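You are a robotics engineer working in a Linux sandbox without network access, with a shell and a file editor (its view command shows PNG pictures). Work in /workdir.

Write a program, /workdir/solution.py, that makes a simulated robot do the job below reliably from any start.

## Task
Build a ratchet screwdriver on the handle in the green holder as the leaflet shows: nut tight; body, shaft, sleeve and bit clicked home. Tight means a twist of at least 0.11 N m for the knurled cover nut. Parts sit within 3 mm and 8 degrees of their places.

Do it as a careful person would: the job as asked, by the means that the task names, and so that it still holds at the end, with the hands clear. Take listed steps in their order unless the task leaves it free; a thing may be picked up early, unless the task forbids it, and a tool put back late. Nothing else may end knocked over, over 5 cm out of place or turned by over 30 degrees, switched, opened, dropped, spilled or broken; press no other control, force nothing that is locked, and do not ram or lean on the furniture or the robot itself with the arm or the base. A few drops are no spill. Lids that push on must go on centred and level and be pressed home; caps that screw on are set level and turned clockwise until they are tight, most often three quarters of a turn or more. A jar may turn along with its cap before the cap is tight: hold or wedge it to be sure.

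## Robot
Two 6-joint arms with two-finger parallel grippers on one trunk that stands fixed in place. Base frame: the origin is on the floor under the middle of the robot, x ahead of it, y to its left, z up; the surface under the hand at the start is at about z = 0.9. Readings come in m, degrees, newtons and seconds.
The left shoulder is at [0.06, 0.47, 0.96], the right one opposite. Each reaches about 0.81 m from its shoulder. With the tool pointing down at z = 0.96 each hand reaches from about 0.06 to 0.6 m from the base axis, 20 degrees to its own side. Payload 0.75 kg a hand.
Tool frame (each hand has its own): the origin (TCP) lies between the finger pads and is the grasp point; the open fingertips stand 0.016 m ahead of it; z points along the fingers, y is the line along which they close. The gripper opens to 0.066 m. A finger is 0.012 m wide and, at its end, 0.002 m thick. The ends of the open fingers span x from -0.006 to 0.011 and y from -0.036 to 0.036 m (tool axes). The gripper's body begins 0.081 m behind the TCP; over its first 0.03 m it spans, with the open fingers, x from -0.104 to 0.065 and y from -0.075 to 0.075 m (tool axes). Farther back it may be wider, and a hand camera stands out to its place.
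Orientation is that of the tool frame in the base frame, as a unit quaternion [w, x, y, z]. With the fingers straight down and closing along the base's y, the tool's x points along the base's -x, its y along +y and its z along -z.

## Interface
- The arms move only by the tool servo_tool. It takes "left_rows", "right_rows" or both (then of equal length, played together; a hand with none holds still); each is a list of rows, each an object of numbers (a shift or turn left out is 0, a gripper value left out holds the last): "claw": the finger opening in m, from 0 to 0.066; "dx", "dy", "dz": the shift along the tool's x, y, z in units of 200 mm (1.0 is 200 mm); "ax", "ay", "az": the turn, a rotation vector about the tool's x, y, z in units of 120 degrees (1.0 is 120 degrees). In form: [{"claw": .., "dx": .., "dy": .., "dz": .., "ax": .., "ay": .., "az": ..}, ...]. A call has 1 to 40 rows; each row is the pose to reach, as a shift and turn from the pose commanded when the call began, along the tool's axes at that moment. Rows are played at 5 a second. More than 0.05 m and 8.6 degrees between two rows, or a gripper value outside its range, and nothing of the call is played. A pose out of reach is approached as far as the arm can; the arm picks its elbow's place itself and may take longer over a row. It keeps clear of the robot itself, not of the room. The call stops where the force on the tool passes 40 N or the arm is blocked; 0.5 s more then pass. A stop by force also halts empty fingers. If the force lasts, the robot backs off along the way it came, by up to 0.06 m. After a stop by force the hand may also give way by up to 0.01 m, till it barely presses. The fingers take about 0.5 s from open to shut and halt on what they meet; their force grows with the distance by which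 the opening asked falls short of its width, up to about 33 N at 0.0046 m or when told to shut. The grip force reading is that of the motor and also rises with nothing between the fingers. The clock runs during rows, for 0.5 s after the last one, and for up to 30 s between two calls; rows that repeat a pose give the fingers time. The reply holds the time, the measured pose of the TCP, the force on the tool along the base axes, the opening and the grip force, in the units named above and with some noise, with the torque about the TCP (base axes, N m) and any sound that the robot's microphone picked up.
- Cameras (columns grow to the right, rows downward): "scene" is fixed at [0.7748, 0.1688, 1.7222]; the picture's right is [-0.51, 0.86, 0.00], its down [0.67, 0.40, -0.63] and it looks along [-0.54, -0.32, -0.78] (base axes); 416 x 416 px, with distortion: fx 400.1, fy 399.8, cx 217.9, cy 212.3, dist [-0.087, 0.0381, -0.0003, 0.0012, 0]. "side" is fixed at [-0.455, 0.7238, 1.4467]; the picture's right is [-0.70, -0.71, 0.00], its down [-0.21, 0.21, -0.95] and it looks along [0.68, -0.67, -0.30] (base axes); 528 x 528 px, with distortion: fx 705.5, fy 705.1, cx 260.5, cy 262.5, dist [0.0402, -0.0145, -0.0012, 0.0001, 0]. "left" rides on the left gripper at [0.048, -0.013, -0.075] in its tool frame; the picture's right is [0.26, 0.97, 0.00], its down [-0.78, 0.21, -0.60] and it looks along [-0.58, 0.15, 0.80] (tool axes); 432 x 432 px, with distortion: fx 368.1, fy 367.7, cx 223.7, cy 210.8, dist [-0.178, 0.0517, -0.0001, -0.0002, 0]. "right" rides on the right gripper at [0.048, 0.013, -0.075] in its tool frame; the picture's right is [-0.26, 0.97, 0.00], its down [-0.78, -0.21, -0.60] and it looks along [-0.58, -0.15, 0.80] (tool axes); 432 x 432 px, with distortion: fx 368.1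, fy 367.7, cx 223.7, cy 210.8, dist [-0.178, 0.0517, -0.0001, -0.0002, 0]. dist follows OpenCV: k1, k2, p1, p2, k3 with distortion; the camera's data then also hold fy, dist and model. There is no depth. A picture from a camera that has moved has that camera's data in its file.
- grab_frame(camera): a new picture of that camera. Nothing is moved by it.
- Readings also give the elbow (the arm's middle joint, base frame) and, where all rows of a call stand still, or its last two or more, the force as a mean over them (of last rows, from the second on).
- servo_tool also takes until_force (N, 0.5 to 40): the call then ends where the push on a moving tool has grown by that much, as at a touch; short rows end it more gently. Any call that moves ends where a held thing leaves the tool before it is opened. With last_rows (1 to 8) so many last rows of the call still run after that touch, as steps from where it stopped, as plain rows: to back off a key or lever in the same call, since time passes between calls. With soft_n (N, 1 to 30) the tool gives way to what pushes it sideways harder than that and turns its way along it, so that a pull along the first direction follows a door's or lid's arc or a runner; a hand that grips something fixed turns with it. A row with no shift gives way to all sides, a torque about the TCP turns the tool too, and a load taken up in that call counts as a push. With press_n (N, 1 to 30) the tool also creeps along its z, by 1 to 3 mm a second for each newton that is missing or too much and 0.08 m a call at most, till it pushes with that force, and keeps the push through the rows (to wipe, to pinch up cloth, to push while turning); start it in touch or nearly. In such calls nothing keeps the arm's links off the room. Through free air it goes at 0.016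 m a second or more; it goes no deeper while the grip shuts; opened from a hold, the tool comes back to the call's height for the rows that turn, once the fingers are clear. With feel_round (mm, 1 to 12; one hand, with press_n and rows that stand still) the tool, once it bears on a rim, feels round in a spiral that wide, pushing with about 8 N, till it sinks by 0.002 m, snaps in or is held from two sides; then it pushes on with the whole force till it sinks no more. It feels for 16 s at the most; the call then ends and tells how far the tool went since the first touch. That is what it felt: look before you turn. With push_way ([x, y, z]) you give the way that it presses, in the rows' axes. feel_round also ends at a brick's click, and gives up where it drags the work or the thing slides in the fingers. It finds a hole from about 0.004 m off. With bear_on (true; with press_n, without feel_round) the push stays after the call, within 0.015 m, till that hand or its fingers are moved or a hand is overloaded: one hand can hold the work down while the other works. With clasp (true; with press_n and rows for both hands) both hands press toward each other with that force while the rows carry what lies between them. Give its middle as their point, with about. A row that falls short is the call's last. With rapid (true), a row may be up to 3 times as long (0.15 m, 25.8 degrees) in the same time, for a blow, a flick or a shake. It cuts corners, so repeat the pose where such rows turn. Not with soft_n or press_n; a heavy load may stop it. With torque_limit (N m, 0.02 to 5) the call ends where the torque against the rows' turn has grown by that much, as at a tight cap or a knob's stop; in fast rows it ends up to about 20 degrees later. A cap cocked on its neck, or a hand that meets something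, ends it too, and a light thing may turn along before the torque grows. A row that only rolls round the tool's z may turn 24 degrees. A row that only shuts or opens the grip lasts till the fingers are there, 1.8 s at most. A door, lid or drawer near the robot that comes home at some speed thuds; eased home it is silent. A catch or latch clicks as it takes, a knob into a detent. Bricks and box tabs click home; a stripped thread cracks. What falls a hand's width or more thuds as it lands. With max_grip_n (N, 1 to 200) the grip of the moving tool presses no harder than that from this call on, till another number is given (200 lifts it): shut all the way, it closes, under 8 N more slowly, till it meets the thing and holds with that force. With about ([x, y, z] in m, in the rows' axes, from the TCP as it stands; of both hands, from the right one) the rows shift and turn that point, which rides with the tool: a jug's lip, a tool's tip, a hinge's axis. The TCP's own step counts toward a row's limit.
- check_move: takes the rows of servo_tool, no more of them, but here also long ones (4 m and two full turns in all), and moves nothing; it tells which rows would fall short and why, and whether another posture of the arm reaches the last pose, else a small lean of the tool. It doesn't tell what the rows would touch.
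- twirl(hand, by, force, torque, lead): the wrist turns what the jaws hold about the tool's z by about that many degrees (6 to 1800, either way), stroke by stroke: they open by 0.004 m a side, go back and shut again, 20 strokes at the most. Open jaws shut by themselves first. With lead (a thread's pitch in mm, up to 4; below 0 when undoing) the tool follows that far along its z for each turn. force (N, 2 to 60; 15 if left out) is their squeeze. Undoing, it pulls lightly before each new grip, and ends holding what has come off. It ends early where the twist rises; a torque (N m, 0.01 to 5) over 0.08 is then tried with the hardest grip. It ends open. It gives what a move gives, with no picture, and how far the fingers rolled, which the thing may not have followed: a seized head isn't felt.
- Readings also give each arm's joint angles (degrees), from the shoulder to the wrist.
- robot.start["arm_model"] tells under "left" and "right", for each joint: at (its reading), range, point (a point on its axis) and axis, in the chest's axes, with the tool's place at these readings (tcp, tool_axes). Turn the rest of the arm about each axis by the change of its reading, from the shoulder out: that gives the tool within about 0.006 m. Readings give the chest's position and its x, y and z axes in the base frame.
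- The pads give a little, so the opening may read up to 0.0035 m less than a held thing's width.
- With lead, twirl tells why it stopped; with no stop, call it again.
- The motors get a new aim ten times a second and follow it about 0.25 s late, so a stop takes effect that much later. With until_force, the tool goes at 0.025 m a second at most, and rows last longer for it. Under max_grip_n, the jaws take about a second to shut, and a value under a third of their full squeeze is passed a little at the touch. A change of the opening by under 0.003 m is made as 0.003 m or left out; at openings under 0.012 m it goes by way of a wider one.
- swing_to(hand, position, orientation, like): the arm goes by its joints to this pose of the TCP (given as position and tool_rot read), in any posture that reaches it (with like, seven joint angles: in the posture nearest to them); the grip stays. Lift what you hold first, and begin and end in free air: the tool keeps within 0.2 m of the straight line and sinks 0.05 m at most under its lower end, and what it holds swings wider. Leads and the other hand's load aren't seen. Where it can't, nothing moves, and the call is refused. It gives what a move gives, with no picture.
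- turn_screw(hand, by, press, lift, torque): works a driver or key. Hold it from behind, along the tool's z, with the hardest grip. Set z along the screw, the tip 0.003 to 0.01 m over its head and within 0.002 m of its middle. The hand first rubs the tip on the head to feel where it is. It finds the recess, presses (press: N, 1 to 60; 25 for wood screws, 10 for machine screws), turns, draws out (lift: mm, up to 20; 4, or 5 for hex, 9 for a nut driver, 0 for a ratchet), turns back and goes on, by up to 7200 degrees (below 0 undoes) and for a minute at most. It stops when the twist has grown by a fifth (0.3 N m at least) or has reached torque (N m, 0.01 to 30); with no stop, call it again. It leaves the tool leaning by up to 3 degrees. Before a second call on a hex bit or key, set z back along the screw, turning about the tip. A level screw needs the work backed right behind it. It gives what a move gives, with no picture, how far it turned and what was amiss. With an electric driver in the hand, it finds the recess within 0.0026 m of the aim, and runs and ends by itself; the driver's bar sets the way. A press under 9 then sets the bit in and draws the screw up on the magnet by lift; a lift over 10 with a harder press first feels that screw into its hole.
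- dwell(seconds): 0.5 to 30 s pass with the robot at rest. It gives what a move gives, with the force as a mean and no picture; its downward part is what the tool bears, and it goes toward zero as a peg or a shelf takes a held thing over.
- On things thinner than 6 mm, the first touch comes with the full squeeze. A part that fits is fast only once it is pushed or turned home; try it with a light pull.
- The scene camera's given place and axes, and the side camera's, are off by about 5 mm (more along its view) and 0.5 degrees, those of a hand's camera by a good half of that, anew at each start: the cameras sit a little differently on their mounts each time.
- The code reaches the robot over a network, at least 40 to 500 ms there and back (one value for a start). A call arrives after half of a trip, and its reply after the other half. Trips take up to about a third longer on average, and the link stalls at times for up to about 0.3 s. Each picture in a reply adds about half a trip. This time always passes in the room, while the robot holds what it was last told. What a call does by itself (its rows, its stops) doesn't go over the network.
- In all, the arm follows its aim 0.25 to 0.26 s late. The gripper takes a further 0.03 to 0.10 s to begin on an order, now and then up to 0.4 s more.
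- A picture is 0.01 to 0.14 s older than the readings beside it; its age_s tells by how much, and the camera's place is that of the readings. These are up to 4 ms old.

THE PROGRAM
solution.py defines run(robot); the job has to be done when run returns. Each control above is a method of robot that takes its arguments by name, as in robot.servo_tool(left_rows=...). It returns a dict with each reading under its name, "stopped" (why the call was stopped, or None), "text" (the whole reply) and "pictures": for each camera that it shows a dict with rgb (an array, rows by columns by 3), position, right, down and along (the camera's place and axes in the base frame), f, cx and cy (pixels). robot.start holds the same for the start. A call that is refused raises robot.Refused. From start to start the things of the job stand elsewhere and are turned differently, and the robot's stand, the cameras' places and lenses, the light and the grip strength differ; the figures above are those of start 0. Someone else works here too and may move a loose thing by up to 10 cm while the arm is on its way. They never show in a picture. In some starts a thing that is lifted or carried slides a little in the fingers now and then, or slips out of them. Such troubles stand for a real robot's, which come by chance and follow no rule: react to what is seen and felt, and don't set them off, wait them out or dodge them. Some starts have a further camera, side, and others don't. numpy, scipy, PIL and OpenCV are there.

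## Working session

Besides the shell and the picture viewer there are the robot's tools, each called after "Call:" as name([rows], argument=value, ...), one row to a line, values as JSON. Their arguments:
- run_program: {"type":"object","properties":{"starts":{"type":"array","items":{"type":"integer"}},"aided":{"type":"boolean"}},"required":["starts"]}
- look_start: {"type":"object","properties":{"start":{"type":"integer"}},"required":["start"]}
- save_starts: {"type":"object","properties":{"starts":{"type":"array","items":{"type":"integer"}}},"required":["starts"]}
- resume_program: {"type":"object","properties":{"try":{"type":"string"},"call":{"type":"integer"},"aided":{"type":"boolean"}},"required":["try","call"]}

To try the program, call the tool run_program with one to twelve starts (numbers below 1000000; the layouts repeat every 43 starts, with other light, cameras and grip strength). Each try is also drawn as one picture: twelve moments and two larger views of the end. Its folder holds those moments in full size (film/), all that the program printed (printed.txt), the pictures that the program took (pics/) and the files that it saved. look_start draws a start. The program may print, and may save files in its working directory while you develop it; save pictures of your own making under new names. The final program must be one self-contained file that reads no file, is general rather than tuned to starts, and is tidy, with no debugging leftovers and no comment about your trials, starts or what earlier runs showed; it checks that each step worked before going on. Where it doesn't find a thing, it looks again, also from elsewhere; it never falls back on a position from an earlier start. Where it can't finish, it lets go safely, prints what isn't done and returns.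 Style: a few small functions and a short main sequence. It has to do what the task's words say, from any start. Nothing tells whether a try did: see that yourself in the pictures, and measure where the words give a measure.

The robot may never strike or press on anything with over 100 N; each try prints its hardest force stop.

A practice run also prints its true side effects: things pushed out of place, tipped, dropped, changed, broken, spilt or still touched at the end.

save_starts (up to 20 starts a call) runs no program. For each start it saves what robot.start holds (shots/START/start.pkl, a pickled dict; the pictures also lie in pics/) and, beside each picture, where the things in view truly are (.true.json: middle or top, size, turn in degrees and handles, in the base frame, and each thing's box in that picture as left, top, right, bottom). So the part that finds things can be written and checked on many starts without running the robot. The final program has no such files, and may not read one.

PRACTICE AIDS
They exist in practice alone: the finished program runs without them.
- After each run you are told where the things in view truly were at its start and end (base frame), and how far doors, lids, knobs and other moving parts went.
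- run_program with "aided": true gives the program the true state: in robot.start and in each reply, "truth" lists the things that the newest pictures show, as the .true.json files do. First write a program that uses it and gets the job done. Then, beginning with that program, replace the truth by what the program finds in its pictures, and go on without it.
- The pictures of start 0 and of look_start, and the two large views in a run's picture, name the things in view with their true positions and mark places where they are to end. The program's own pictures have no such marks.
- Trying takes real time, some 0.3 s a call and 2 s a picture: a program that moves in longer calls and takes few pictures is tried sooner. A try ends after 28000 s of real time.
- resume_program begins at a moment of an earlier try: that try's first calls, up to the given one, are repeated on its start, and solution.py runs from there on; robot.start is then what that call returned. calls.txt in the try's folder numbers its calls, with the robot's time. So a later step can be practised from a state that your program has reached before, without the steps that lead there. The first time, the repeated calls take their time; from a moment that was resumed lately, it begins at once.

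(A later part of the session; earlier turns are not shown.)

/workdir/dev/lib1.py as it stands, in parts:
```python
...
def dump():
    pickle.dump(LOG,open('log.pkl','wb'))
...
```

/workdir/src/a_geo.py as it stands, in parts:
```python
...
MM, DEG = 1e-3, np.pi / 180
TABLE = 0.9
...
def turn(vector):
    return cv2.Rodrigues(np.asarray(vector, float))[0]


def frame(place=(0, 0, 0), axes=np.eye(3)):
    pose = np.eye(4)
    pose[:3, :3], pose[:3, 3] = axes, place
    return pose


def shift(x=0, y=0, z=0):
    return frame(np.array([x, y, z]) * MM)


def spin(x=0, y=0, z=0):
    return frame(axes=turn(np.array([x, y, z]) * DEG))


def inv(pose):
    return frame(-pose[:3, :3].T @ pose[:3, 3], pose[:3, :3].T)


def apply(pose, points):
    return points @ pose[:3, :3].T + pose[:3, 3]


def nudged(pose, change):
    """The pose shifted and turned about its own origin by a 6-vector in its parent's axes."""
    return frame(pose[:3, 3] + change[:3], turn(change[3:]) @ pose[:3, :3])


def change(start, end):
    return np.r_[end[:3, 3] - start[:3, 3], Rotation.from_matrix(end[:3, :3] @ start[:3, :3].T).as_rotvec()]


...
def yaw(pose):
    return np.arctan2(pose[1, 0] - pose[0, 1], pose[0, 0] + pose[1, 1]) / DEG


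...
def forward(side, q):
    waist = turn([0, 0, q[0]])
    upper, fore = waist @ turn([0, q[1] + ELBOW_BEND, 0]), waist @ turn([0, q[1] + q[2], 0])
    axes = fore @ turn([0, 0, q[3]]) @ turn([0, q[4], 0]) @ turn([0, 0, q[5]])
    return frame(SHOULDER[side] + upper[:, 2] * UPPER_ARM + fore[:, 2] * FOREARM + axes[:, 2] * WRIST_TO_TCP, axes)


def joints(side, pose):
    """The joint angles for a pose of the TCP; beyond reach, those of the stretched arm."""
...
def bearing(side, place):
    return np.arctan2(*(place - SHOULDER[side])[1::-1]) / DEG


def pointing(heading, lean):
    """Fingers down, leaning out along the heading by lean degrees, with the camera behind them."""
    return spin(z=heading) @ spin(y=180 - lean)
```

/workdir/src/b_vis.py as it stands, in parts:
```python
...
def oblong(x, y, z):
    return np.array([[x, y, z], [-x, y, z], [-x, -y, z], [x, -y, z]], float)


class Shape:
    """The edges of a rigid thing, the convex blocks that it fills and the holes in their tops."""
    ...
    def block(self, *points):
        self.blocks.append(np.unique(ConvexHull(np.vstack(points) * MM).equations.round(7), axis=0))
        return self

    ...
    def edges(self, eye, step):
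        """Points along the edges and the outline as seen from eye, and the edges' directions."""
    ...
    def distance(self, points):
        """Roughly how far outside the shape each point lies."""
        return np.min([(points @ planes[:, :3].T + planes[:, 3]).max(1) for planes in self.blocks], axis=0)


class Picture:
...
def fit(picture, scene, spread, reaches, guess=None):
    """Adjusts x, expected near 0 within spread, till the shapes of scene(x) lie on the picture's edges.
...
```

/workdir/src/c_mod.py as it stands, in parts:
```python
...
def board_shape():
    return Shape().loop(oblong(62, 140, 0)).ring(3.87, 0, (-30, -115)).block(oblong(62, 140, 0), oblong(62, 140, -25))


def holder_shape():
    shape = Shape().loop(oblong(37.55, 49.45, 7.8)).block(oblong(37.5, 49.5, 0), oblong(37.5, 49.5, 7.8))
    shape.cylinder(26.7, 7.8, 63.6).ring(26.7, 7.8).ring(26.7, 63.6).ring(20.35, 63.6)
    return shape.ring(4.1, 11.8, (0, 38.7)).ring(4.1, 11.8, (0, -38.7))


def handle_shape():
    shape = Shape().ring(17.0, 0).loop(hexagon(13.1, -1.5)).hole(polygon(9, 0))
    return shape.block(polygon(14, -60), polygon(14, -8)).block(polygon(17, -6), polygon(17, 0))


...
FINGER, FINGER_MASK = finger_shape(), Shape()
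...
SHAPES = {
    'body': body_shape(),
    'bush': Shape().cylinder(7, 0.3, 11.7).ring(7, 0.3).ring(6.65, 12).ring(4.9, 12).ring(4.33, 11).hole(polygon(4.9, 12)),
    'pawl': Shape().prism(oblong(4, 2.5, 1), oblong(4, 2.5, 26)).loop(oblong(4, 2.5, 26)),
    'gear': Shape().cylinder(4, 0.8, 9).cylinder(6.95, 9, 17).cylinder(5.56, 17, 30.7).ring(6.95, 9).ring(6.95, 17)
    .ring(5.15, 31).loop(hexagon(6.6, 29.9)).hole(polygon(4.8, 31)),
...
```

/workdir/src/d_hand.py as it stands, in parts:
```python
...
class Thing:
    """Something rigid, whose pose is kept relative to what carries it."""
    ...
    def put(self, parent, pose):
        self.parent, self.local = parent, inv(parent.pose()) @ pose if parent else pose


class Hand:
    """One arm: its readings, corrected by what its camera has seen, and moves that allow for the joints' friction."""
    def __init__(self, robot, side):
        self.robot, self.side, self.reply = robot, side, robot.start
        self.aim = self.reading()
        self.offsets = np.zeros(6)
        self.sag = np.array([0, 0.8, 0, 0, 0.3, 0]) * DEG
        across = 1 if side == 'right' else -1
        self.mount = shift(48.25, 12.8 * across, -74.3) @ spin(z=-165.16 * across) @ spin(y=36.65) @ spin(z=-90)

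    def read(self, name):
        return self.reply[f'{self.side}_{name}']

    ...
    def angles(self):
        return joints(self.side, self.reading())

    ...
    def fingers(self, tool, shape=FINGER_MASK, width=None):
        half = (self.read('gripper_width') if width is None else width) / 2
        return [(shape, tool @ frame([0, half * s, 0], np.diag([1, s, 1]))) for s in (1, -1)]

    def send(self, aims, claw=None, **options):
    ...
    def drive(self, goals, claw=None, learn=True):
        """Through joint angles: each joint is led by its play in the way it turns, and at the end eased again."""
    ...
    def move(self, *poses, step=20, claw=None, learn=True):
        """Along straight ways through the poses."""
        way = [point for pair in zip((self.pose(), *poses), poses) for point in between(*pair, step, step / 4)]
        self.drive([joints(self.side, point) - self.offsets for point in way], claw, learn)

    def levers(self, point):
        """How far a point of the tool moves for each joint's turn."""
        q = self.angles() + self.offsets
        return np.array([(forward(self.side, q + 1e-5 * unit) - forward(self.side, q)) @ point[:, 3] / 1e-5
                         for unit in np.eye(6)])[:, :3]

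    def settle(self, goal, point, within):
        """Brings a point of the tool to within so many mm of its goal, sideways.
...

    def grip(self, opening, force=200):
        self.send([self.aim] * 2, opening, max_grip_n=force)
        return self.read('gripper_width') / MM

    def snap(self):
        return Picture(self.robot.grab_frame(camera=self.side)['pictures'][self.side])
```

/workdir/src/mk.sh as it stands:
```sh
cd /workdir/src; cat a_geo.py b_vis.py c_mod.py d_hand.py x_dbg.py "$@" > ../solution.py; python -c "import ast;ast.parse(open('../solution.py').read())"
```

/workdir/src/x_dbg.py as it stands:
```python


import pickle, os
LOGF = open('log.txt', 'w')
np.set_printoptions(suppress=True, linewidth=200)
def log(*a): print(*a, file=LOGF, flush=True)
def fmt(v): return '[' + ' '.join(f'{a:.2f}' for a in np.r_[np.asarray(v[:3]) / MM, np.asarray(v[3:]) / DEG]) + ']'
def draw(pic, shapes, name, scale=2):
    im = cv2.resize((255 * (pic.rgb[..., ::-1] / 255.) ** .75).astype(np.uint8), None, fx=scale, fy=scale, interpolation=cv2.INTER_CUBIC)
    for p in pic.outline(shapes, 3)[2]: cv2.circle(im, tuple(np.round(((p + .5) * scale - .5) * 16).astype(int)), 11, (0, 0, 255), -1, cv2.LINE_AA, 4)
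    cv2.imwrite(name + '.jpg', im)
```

```bash
cd /workdir/src; cat > e_work.py <<'E'


# ---------------------------------------------------------------- looking

TIP = shift(3.9, 0, 16)
UNITS = np.repeat([MM, DEG], 3)


def calibrate(hand):
    """Finds how the camera sits on its mount from the fingers in its first picture."""
    picture = Picture(hand.robot.start['pictures'][hand.side])
    x = fit(picture, lambda x: hand.fingers(inv(hand.mount @ nudged(np.eye(4), x)), FINGER),
            np.array([2, 2, 4, 0.25, 0.25, 0.25]) * UNITS, (30, 20, 12, 6, 4, 2.5))[0]
    hand.mount = hand.mount @ nudged(np.eye(4), x)


def look(hand, things, doubt, loose={}, name=''):
    """Corrects the hand's pose (off by about doubt mm) and that of the loose things {thing: spread} by a picture.

    Returns how well each thing's edges are matched."""
    picture, tool, masks = hand.snap(), hand.pose(), hand.fingers(inv(hand.mount))
    pivots = {thing: TIP if thing.parent is hand else thing.local for thing in loose}

    def locals_(x):
        return {thing: pivot @ nudged(np.eye(4), part) @ inv(pivot) @ thing.local
                for (thing, pivot), part in zip(pivots.items(), x[6:].reshape(-1, 6))}

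    def scene(x):
        moved, hand_pose = locals_(x), nudged(tool, x[:6])
        view = inv(hand_pose @ hand.mount)

        def placed(thing):
            if not isinstance(thing, Thing):
                return np.eye(4) if thing is None else hand_pose if thing is hand else thing.pose()
            return placed(thing.parent) @ moved.get(thing, thing.local)
        return [(thing.shape, view @ placed(thing)) for thing in things] + masks

    spread = np.concatenate([np.repeat([doubt, doubt ** 1.4 / 4], 3), *loose.values()]) * np.tile(UNITS, 1 + len(loose))
    reaches = [reach for reach in (30, 20, 12, 8, 4, 2.5) if reach <= 8 * max(doubt, 0.5)]
    x, sd, owners, match = fit(picture, scene, spread, reaches)
    trace(hand, picture, scene(x), things, loose, x, sd, owners, match, name)
    for thing, local in locals_(x).items():
        thing.local = local
    hand.offsets = joints(hand.side, nudged(tool, x[:6])) - hand.angles()
    return {thing: match[owners == k].sum() / ((owners == k).sum() + 3) for k, thing in enumerate(things)}


# ---------------------------------------------------------------- planning

GRIPPER = Shape().block(oblong(85, 75, -81) - [20, 0, 0], oblong(85, 75, -200) - [20, 0, 0])
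GRIPPER.block(oblong(18, 30, -66) + [50, 0, 0], oblong(18, 30, -81) + [50, 0, 0])


def cloud(things):
    return np.vstack([apply(thing.pose(), thing.shape.edges(np.array([1.0, 0, 0]), 3 * MM)[0]) for thing in things])


def clearance(hand, tool, opening, points):
    """The room in mm between the hand and the points, less an allowance that grows away from the fingertips."""
    points = apply(inv(tool), points)
    gaps = [shape.distance(apply(inv(pose), points))
            for shape, pose in [(GRIPPER, np.eye(4))] + hand.fingers(np.eye(4), width=opening * MM)]
    return (np.min(gaps, axis=0) - 0.06 * np.linalg.norm(points - TIP[:3, 3], axis=1)).min() / MM


def strain(side, tool):
    """How awkward a pose is for the arm; 100 and more is too awkward."""
    _, _, elbow, twist, pitch, roll = joints(side, shift(z=20) @ tool) / DEG
    beyond = max(42 - elbow, 20 - pitch, pitch - 120, abs(roll) - 160, abs(twist) - 150, elbow - 165)
    return max(0, 62 - elbow) + 0.05 * abs(roll) + 0.1 * abs(twist) + (100 + 10 * beyond if beyond > 0 else 0)


def plan(hand, part, sources, targets, things):
    """The easiest way to take the part at one of the sources to one of the targets: cost, grasp, source, target."""
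    points, options = cloud([thing for thing in things if thing is not part]), []
    for heading in range(0, 360, part.grip_step):
        for lean in range(0, 41, 5):
            grasp = shift(z=part.grip_height + 5 * np.sin(lean * DEG)) @ pointing(heading, lean) @ inv(TIP)
            ends = [[(strain(hand.side, pose @ grasp), pose) for pose in poses] for poses in (sources, targets)]
            options += [(abs(lean - 8) + a + b, grasp, source, target) for a, source in ends[0] for b, target in ends[1]]
    best = (np.inf,)
    for cost, grasp, source, target in sorted(options, key=lambda option: option[0]):
        if cost >= best[0]:
            break
        room = min(clearance(hand, pose @ grasp, part.width + extra, points) for pose, extra in ((source, 12), (target, 6)))
        cost += 30 * max(0, 1.5 - room)
        if cost < best[0]:
            best = cost, grasp, source, target
    return best


def within_reach(side, pose):
    """The pose, leaning out as far as the arm needs to reach it."""
    lean = np.r_[0, 0, 0, turn([0, 0, bearing(side, pose[:3, 3]) * DEG])[:, 1] * -2 * DEG]
    for _ in range(30):
        if joints(side, pose)[2] < 38 * DEG:
            pose = nudged(pose, lean)
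    return pose


# ---------------------------------------------------------------- moving things

def travel(hand, goal, things, claw=None):
    """Up, across and down, clear of the things on the way."""
    start, points = hand.pose(), cloud([thing for thing in things if thing.parent is not hand])
    way = np.linspace(start[:2, 3], goal[:2, 3], 12)
    near = np.linalg.norm(points[:, None, :2] - way, axis=2).min(1) < 0.1
    below = max([20 * MM] + [start[2, 3] - cloud([thing])[:, 2].min() for thing in things if thing.parent is hand])
    height = points[near, 2].max(initial=TABLE + 0.06) + below + 15 * MM
    raised = [within_reach(hand.side, frame([0, 0, max(0, height - pose[2, 3])]) @ pose) for pose in (start, goal)]
    hand.move(*raised, goal, claw=claw)


def pick(hand, part, grasp, things):
    travel(hand, shift(z=32) @ part.pose() @ grasp, things, claw=part.width + 14)
    standing = {part: [0.7, 0.7, 0.2, 0.5, 0.5, 2]}
    look(hand, things, hand.doubt, standing, part.name + '_hover')
    hand.doubt = 2
    hand.move(shift(z=16) @ part.pose() @ grasp)
    hand.settle(shift(z=16) @ part.pose() @ grasp, TIP, 1.5)
    hand.move(part.pose() @ grasp, step=6)
    look(hand, things, 0.7, standing, part.name + '_at')
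    hand.settle(part.pose() @ grasp, TIP, 0.5)
    pose, tool = part.pose(), hand.pose()
    width = hand.grip(0)
    log('  grip', width, force(hand), fmt(change(tool, hand.pose())))
    part.put(hand, pose)
    part.local[1, 3] -= (part.local @ shift(z=part.grip_height))[1, 3]
    hand.move(shift(z=25) @ hand.pose(), step=5)


HELD = [0.7, 0.2, 0.7, 0.5, 2, 2]


def lower(hand, part, target, mouth, things):
    """Brings the held part down to target(), its foot passing a hole's mouth so many mm above that."""
    def tool(height):
        return target() @ shift(z=height) @ inv(part.local)

    travel(hand, tool(mouth + 14), things)
    look(hand, things, hand.doubt, {part: HELD}, part.name + '_over')
    hand.doubt = 2
    hand.move(tool(mouth + 5))
    look(hand, things, 0.7, {part: np.array(HELD) / 3}, part.name + '_near')
    hand.enter(tool(mouth), part.local)
    log('  entered', fmt(change(target() @ shift(z=mouth), part.pose())), force(hand))


def release(hand, part, parent):
    pose = part.pose()
    hand.grip(part.width + 6)
    part.put(parent, pose)
    hand.move(shift(z=25) @ hand.pose(), step=6)
E
python - <<'E'
import re
s=open('d_hand.py').read()
s=s.replace("        self.offsets = np.zeros(6)\n","        self.offsets, self.doubt = np.zeros(6), 4\n")
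s=s.replace('''    def grip(self''','''    def enter(self, goal, point):
        """Takes a point of the tool down through its goal by the shoulder alone, so that no other joint slips."""
        per_mm = np.eye(6)[1] * MM / np.linalg.norm(self.levers(point)[1])
        self.settle(forward(self.side, joints(self.side, goal) - 3 * per_mm), point, 0.3)
        depth = (self.pose() @ point - goal @ point)[2, 3] / MM + 1.5
        self.drive([self.angles() + per_mm * depth * share for share in (0.3, 0.6, 1)], learn=False)

    def grip(self''')
s=s.replace("        return Picture(self.robot.grab_frame(camera=self.side)['pictures'][self.side])","        self.last = self.robot.grab_frame(camera=self.side)\n        return Picture(self.last['pictures'][self.side])")
open('d_hand.py','w').write(s)
E
cat >> x_dbg.py <<'E'
N=[0]; SHOTS=[]; WORD={'body':'ratchet body','bush':'bush','pawl':'pawl','gear':'gear','collar':'collar','nut':'cover nut','shaft':'shaft','magnet':'magnet','sleeve':'sleeve','bit':'head bit'}
def tru(r,name):
    w=WORD.get(name.split('_')[0].rstrip('12'),name)
    return ' | '.join(f"{t['centre']} yaw {t['yaw']} tilt {t['tilt']} z {t['foot_top_z']}" for t in r.get('truth',[]) if w in t['name'])
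def trace(h,pic,scene,things,loose,x,sd,o,m,name):
    N[0]+=1; draw(pic,scene,f'{N[0]:03d}{name}')
    SHOTS.append((name,h.side,h.last['pictures'][h.side],[(t.name,s[1]) for t,s in zip(things,scene)],h.mount,h.read('gripper_width')))
    log('   look',N[0],name,fmt(x[:6]),' '.join(f'{t.name}:{m[o==k].mean():.2f}/{(o==k).sum()}' for k,t in enumerate(things) if (o==k).sum()>8),'  TRUE',tru(h.last,name))
    for k,t in enumerate(loose): log('       ',t.name,fmt(x[6+6*k:12+6*k]),'sd',fmt(sd[6+6*k:12+6*k]))
def force(h): return np.array(h.read('wrist_force')).tolist(),np.array(h.read('torque')).tolist(),h.read('gripper_width'),h.read('grip_force'),h.reply['stopped'],[l for l in h.reply['text'].split('\n') if not l.startswith(('left','right','chest','clock'))]
E
cat > e13.py <<'E'
#        board seat, assembly z, symmetry, grip height, width, grip step, mouth
SPEC={'body':((30,100,-20),(0,0,-20),180,32,30.6,15,20),'bush':((-30,110,0),(0,0,4),30,6,14,15,20),'pawl1':((-30,65,-9),(0,10,4),180,18,5,180,20),'pawl2':((-30,20,-9),(0,-10,4),180,18,5,180,20),
 'gear':((30,40,-9),(0,0,7),60,22,11.1,15,17),'collar':((30,-58,0),(0,0,3.1),360,3,38,15,20),'nut':((30,-116,0),(0,0,16.1),30,5,38.8,15,8),'shaft':((30,-10,-12),(0,0,26),60,62,10.6,15,12),
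 'magnet':((-30,-25,-4),(0,0,88),30,7,5.9,15,12),'sleeve':((-30,-70,0),(0,0,86),60,18,15,15,14)}
def setup(robot):
    T={t['name']:t for t in robot.start['truth']}
    b=T['beige parts board']; board=Thing('board',board_shape(),None,frame([*b['centre'][:2],.925])@spin(z=b['yaw']+90))
    P={}
    for n,s in SPEC.items():
        p=P[n]=Thing(n,SHAPES[n.rstrip('12')],board,shift(*s[0])); p.seat=shift(*s[1]); p.symmetry,p.grip_height,p.width,p.grip_step,p.mouth=s[2:]
    holder=Thing('holder',holder_shape(),None,frame([*T['bare screwdriver handle']['centre'][:2],.9])); handle=Thing('handle',handle_shape(),holder,shift(z=115))
    L,R=Hand(robot,'left'),Hand(robot,'right'); calibrate(L); calibrate(R)
    return board,P,holder,handle,L,R
def park(h,things): travel(h,frame([.3,.42 if h.side=='left' else -.42,1.15])@pointing(0,0),things)
def turns(pose,step): return [pose@spin(z=a) for a in range(0,360,step)]
def desc(h,grasp,pose): return (joints(h.side,pose@grasp)/DEG).round(0)
def fetch(L,R,p,board,handle,things):
    goals=turns(handle.pose()@p.seat,p.symmetry)
    cost,grasp,src,tgt=plan(R,p,[p.pose()],goals,things); log(p.name,'direct',round(cost),desc(R,grasp,src),desc(R,grasp,tgt))
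    if cost>60:
        stand=shift(-30,-115,-8) if p.name=='shaft' else shift(-12,-105,0)
        cost,grasp,src,tgt=plan(R,p,turns(board.pose()@stand,30),goals,things); log('  from stand',round(cost),desc(R,grasp,src),desc(R,grasp,tgt))
        c2,g2,s2,t2=plan(L,p,[p.pose()],turns(src,p.symmetry),things); log('  left',round(c2),desc(L,g2,s2),desc(L,g2,t2))
        park(R,things); pick(L,p,g2,things)
        lower(L,p,lambda:t2,-stand[2,3]/MM+(0 if p.name=='shaft' else 1),things)
        if p.name=='shaft': L.move(shift(z=-.5)@t2@inv(p.local),step=3,learn=False)
        log('  down',fmt(change(t2,p.pose())),force(L))
        release(L,p,board); p.local[2,3]=stand[2,3]; p.local[:3,:3]=spin(z=yaw(p.local))[:3,:3]
        look(L,things,1,{p:[.7,.7,.5,1,1,2]},p.name+'_staged')
        park(L,things)
        cost,grasp,src,tgt=plan(R,p,[p.pose()],goals,things); log('  again',round(cost),desc(R,grasp,src),desc(R,grasp,tgt))
    pick(R,p,grasp,things)
    return inv(handle.pose())@tgt
def run(robot):
    board,P,holder,handle,L,R=setup(robot); things=[board,holder,handle]+list(P.values())
    park(L,things)
    travel(R,frame(handle.pose()[:3,3]+[0,0,.06])@pointing(bearing('right',handle.pose()[:3,3]),10),things); look(R,things,4,{},'handle'); R.doubt=2
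    for n,depth in (('body',0),('bush',16),('pawl1',4),('pawl2',4),('gear',2),('collar',0)):
        p=P[n]; seat=fetch(L,R,p,board,handle,things); tgt=lambda:handle.pose()@seat
        lower(R,p,tgt,p.mouth,things)
        R.move(tgt()@shift(z=depth)@inv(p.local),step=3,learn=False); log('  down',fmt(change(tgt(),p.pose())),force(R))
        look(R,things,.7,{p:HELD},n+'_down')
        if n=='body':
            aim=R.aim
            for k in (2,4,6,9,12,15,19,23):
                R.send([shift(z=-k)@aim]*3); log('  push',k,fmt(change(tgt(),p.pose())),force(R))
                if 'click' in R.reply['text'] or R.reply['stopped']: break
            R.send([aim]*3); log('  eased',fmt(change(tgt(),p.pose())),force(R))
        release(R,p,handle); p.local=seat
        look(R,things,1,{p:[.4,.4,2,.7,.7,2]},n+'_left')
    pickle.dump(SHOTS,open('shots.pkl','wb'))
E
sh mk.sh e_work.py e13.py
```

```text
(no output)
```

Call:
run_program(starts=[3], aided=true)

```text
start 3: the program ran to its end; ended at 695 s after 380 calls; force stops 0; side effects: none; picture: runs/011_start3/film.png
truly, at the start (base frame, m): small bronze bush middle [0.332, 0.205, 0.931], turned -90.0 degrees; steel pawl middle [0.332, 0.16, 0.929], turned -90.0 degrees; steel pawl middle [0.332, 0.115, 0.929], turned -90.0 degrees; ratchet gear middle [0.392, 0.136, 0.932], turned -90.0 degrees; fluted selector collar middle [0.392, 0.038, 0.932], turned -90.0 degrees; rod magnet middle [0.332, 0.07, 0.928], turned -90.0 degrees; ratchet body middle [0.392, 0.196, 0.927], turned -90.0 degrees; knurled cover nut middle [0.392, -0.02, 0.934], turned -90.0 degrees; screwdriver shaft middle [0.392, 0.086, 0.95], turned -90.0 degrees; bit holder sleeve middle [0.332, 0.025, 0.94],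 turned -90.0 degrees; new cross-head bit middle [0.356, -0.079, 0.903], turned -97.0 degrees; bare screwdriver handle middle [0.373, -0.17, 0.962], turned -90.0 degrees; beige parts board middle [0.362, 0.095, 0.912], turned -90.0 degrees; screwdriver leaflet middle [0.571, -0.199, 1.033], turned -86.0 degrees
truly, at the end (base frame, m): small bronze bush middle [0.373, -0.169, 1.025], turned -120.0 degrees; steel pawl middle [0.357, -0.001, 0.929], turned 149.0 degrees; steel pawl middle [0.373, -0.17, 1.037], turned 89.0 degrees; ratchet gear middle [0.378, -0.169, 1.048], turned -120.0 degrees; fluted selector collar middle [0.376, -0.167, 1.04], turned -90.0 degrees; rod magnet middle [0.332, 0.07, 0.928], turned -90.0 degrees; ratchet body middle [0.373, -0.17, 1.017], turned -91.0 degrees; knurled cover nut middle [0.392, -0.02, 0.934], turned -90.0 degrees; screwdriver shaft middle [0.392, 0.086, 0.95], turned -90.0 degrees; bit holder sleeve middle [0.332, 0.025, 0.94], turned -90.0 degrees; new cross-head bit middle [0.356, -0.079, 0.903], turned -97.0 degrees; bare screwdriver handle middle [0.373, -0.17, 0.962], turned -90.0 degrees; screwdriver leaflet middle [0.571, -0.199, 1.033], turned -86.0 degrees; beige parts board middle [0.362, 0.095, 0.912], turned -90.0 degrees; deep nineteen millimetre socket middle [0.374, -0.581, 0.938], turned -99.0 degrees; deep twenty-four millimetre socket middle [0.449, -0.581, 0.938], turned -79.0 degrees
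```

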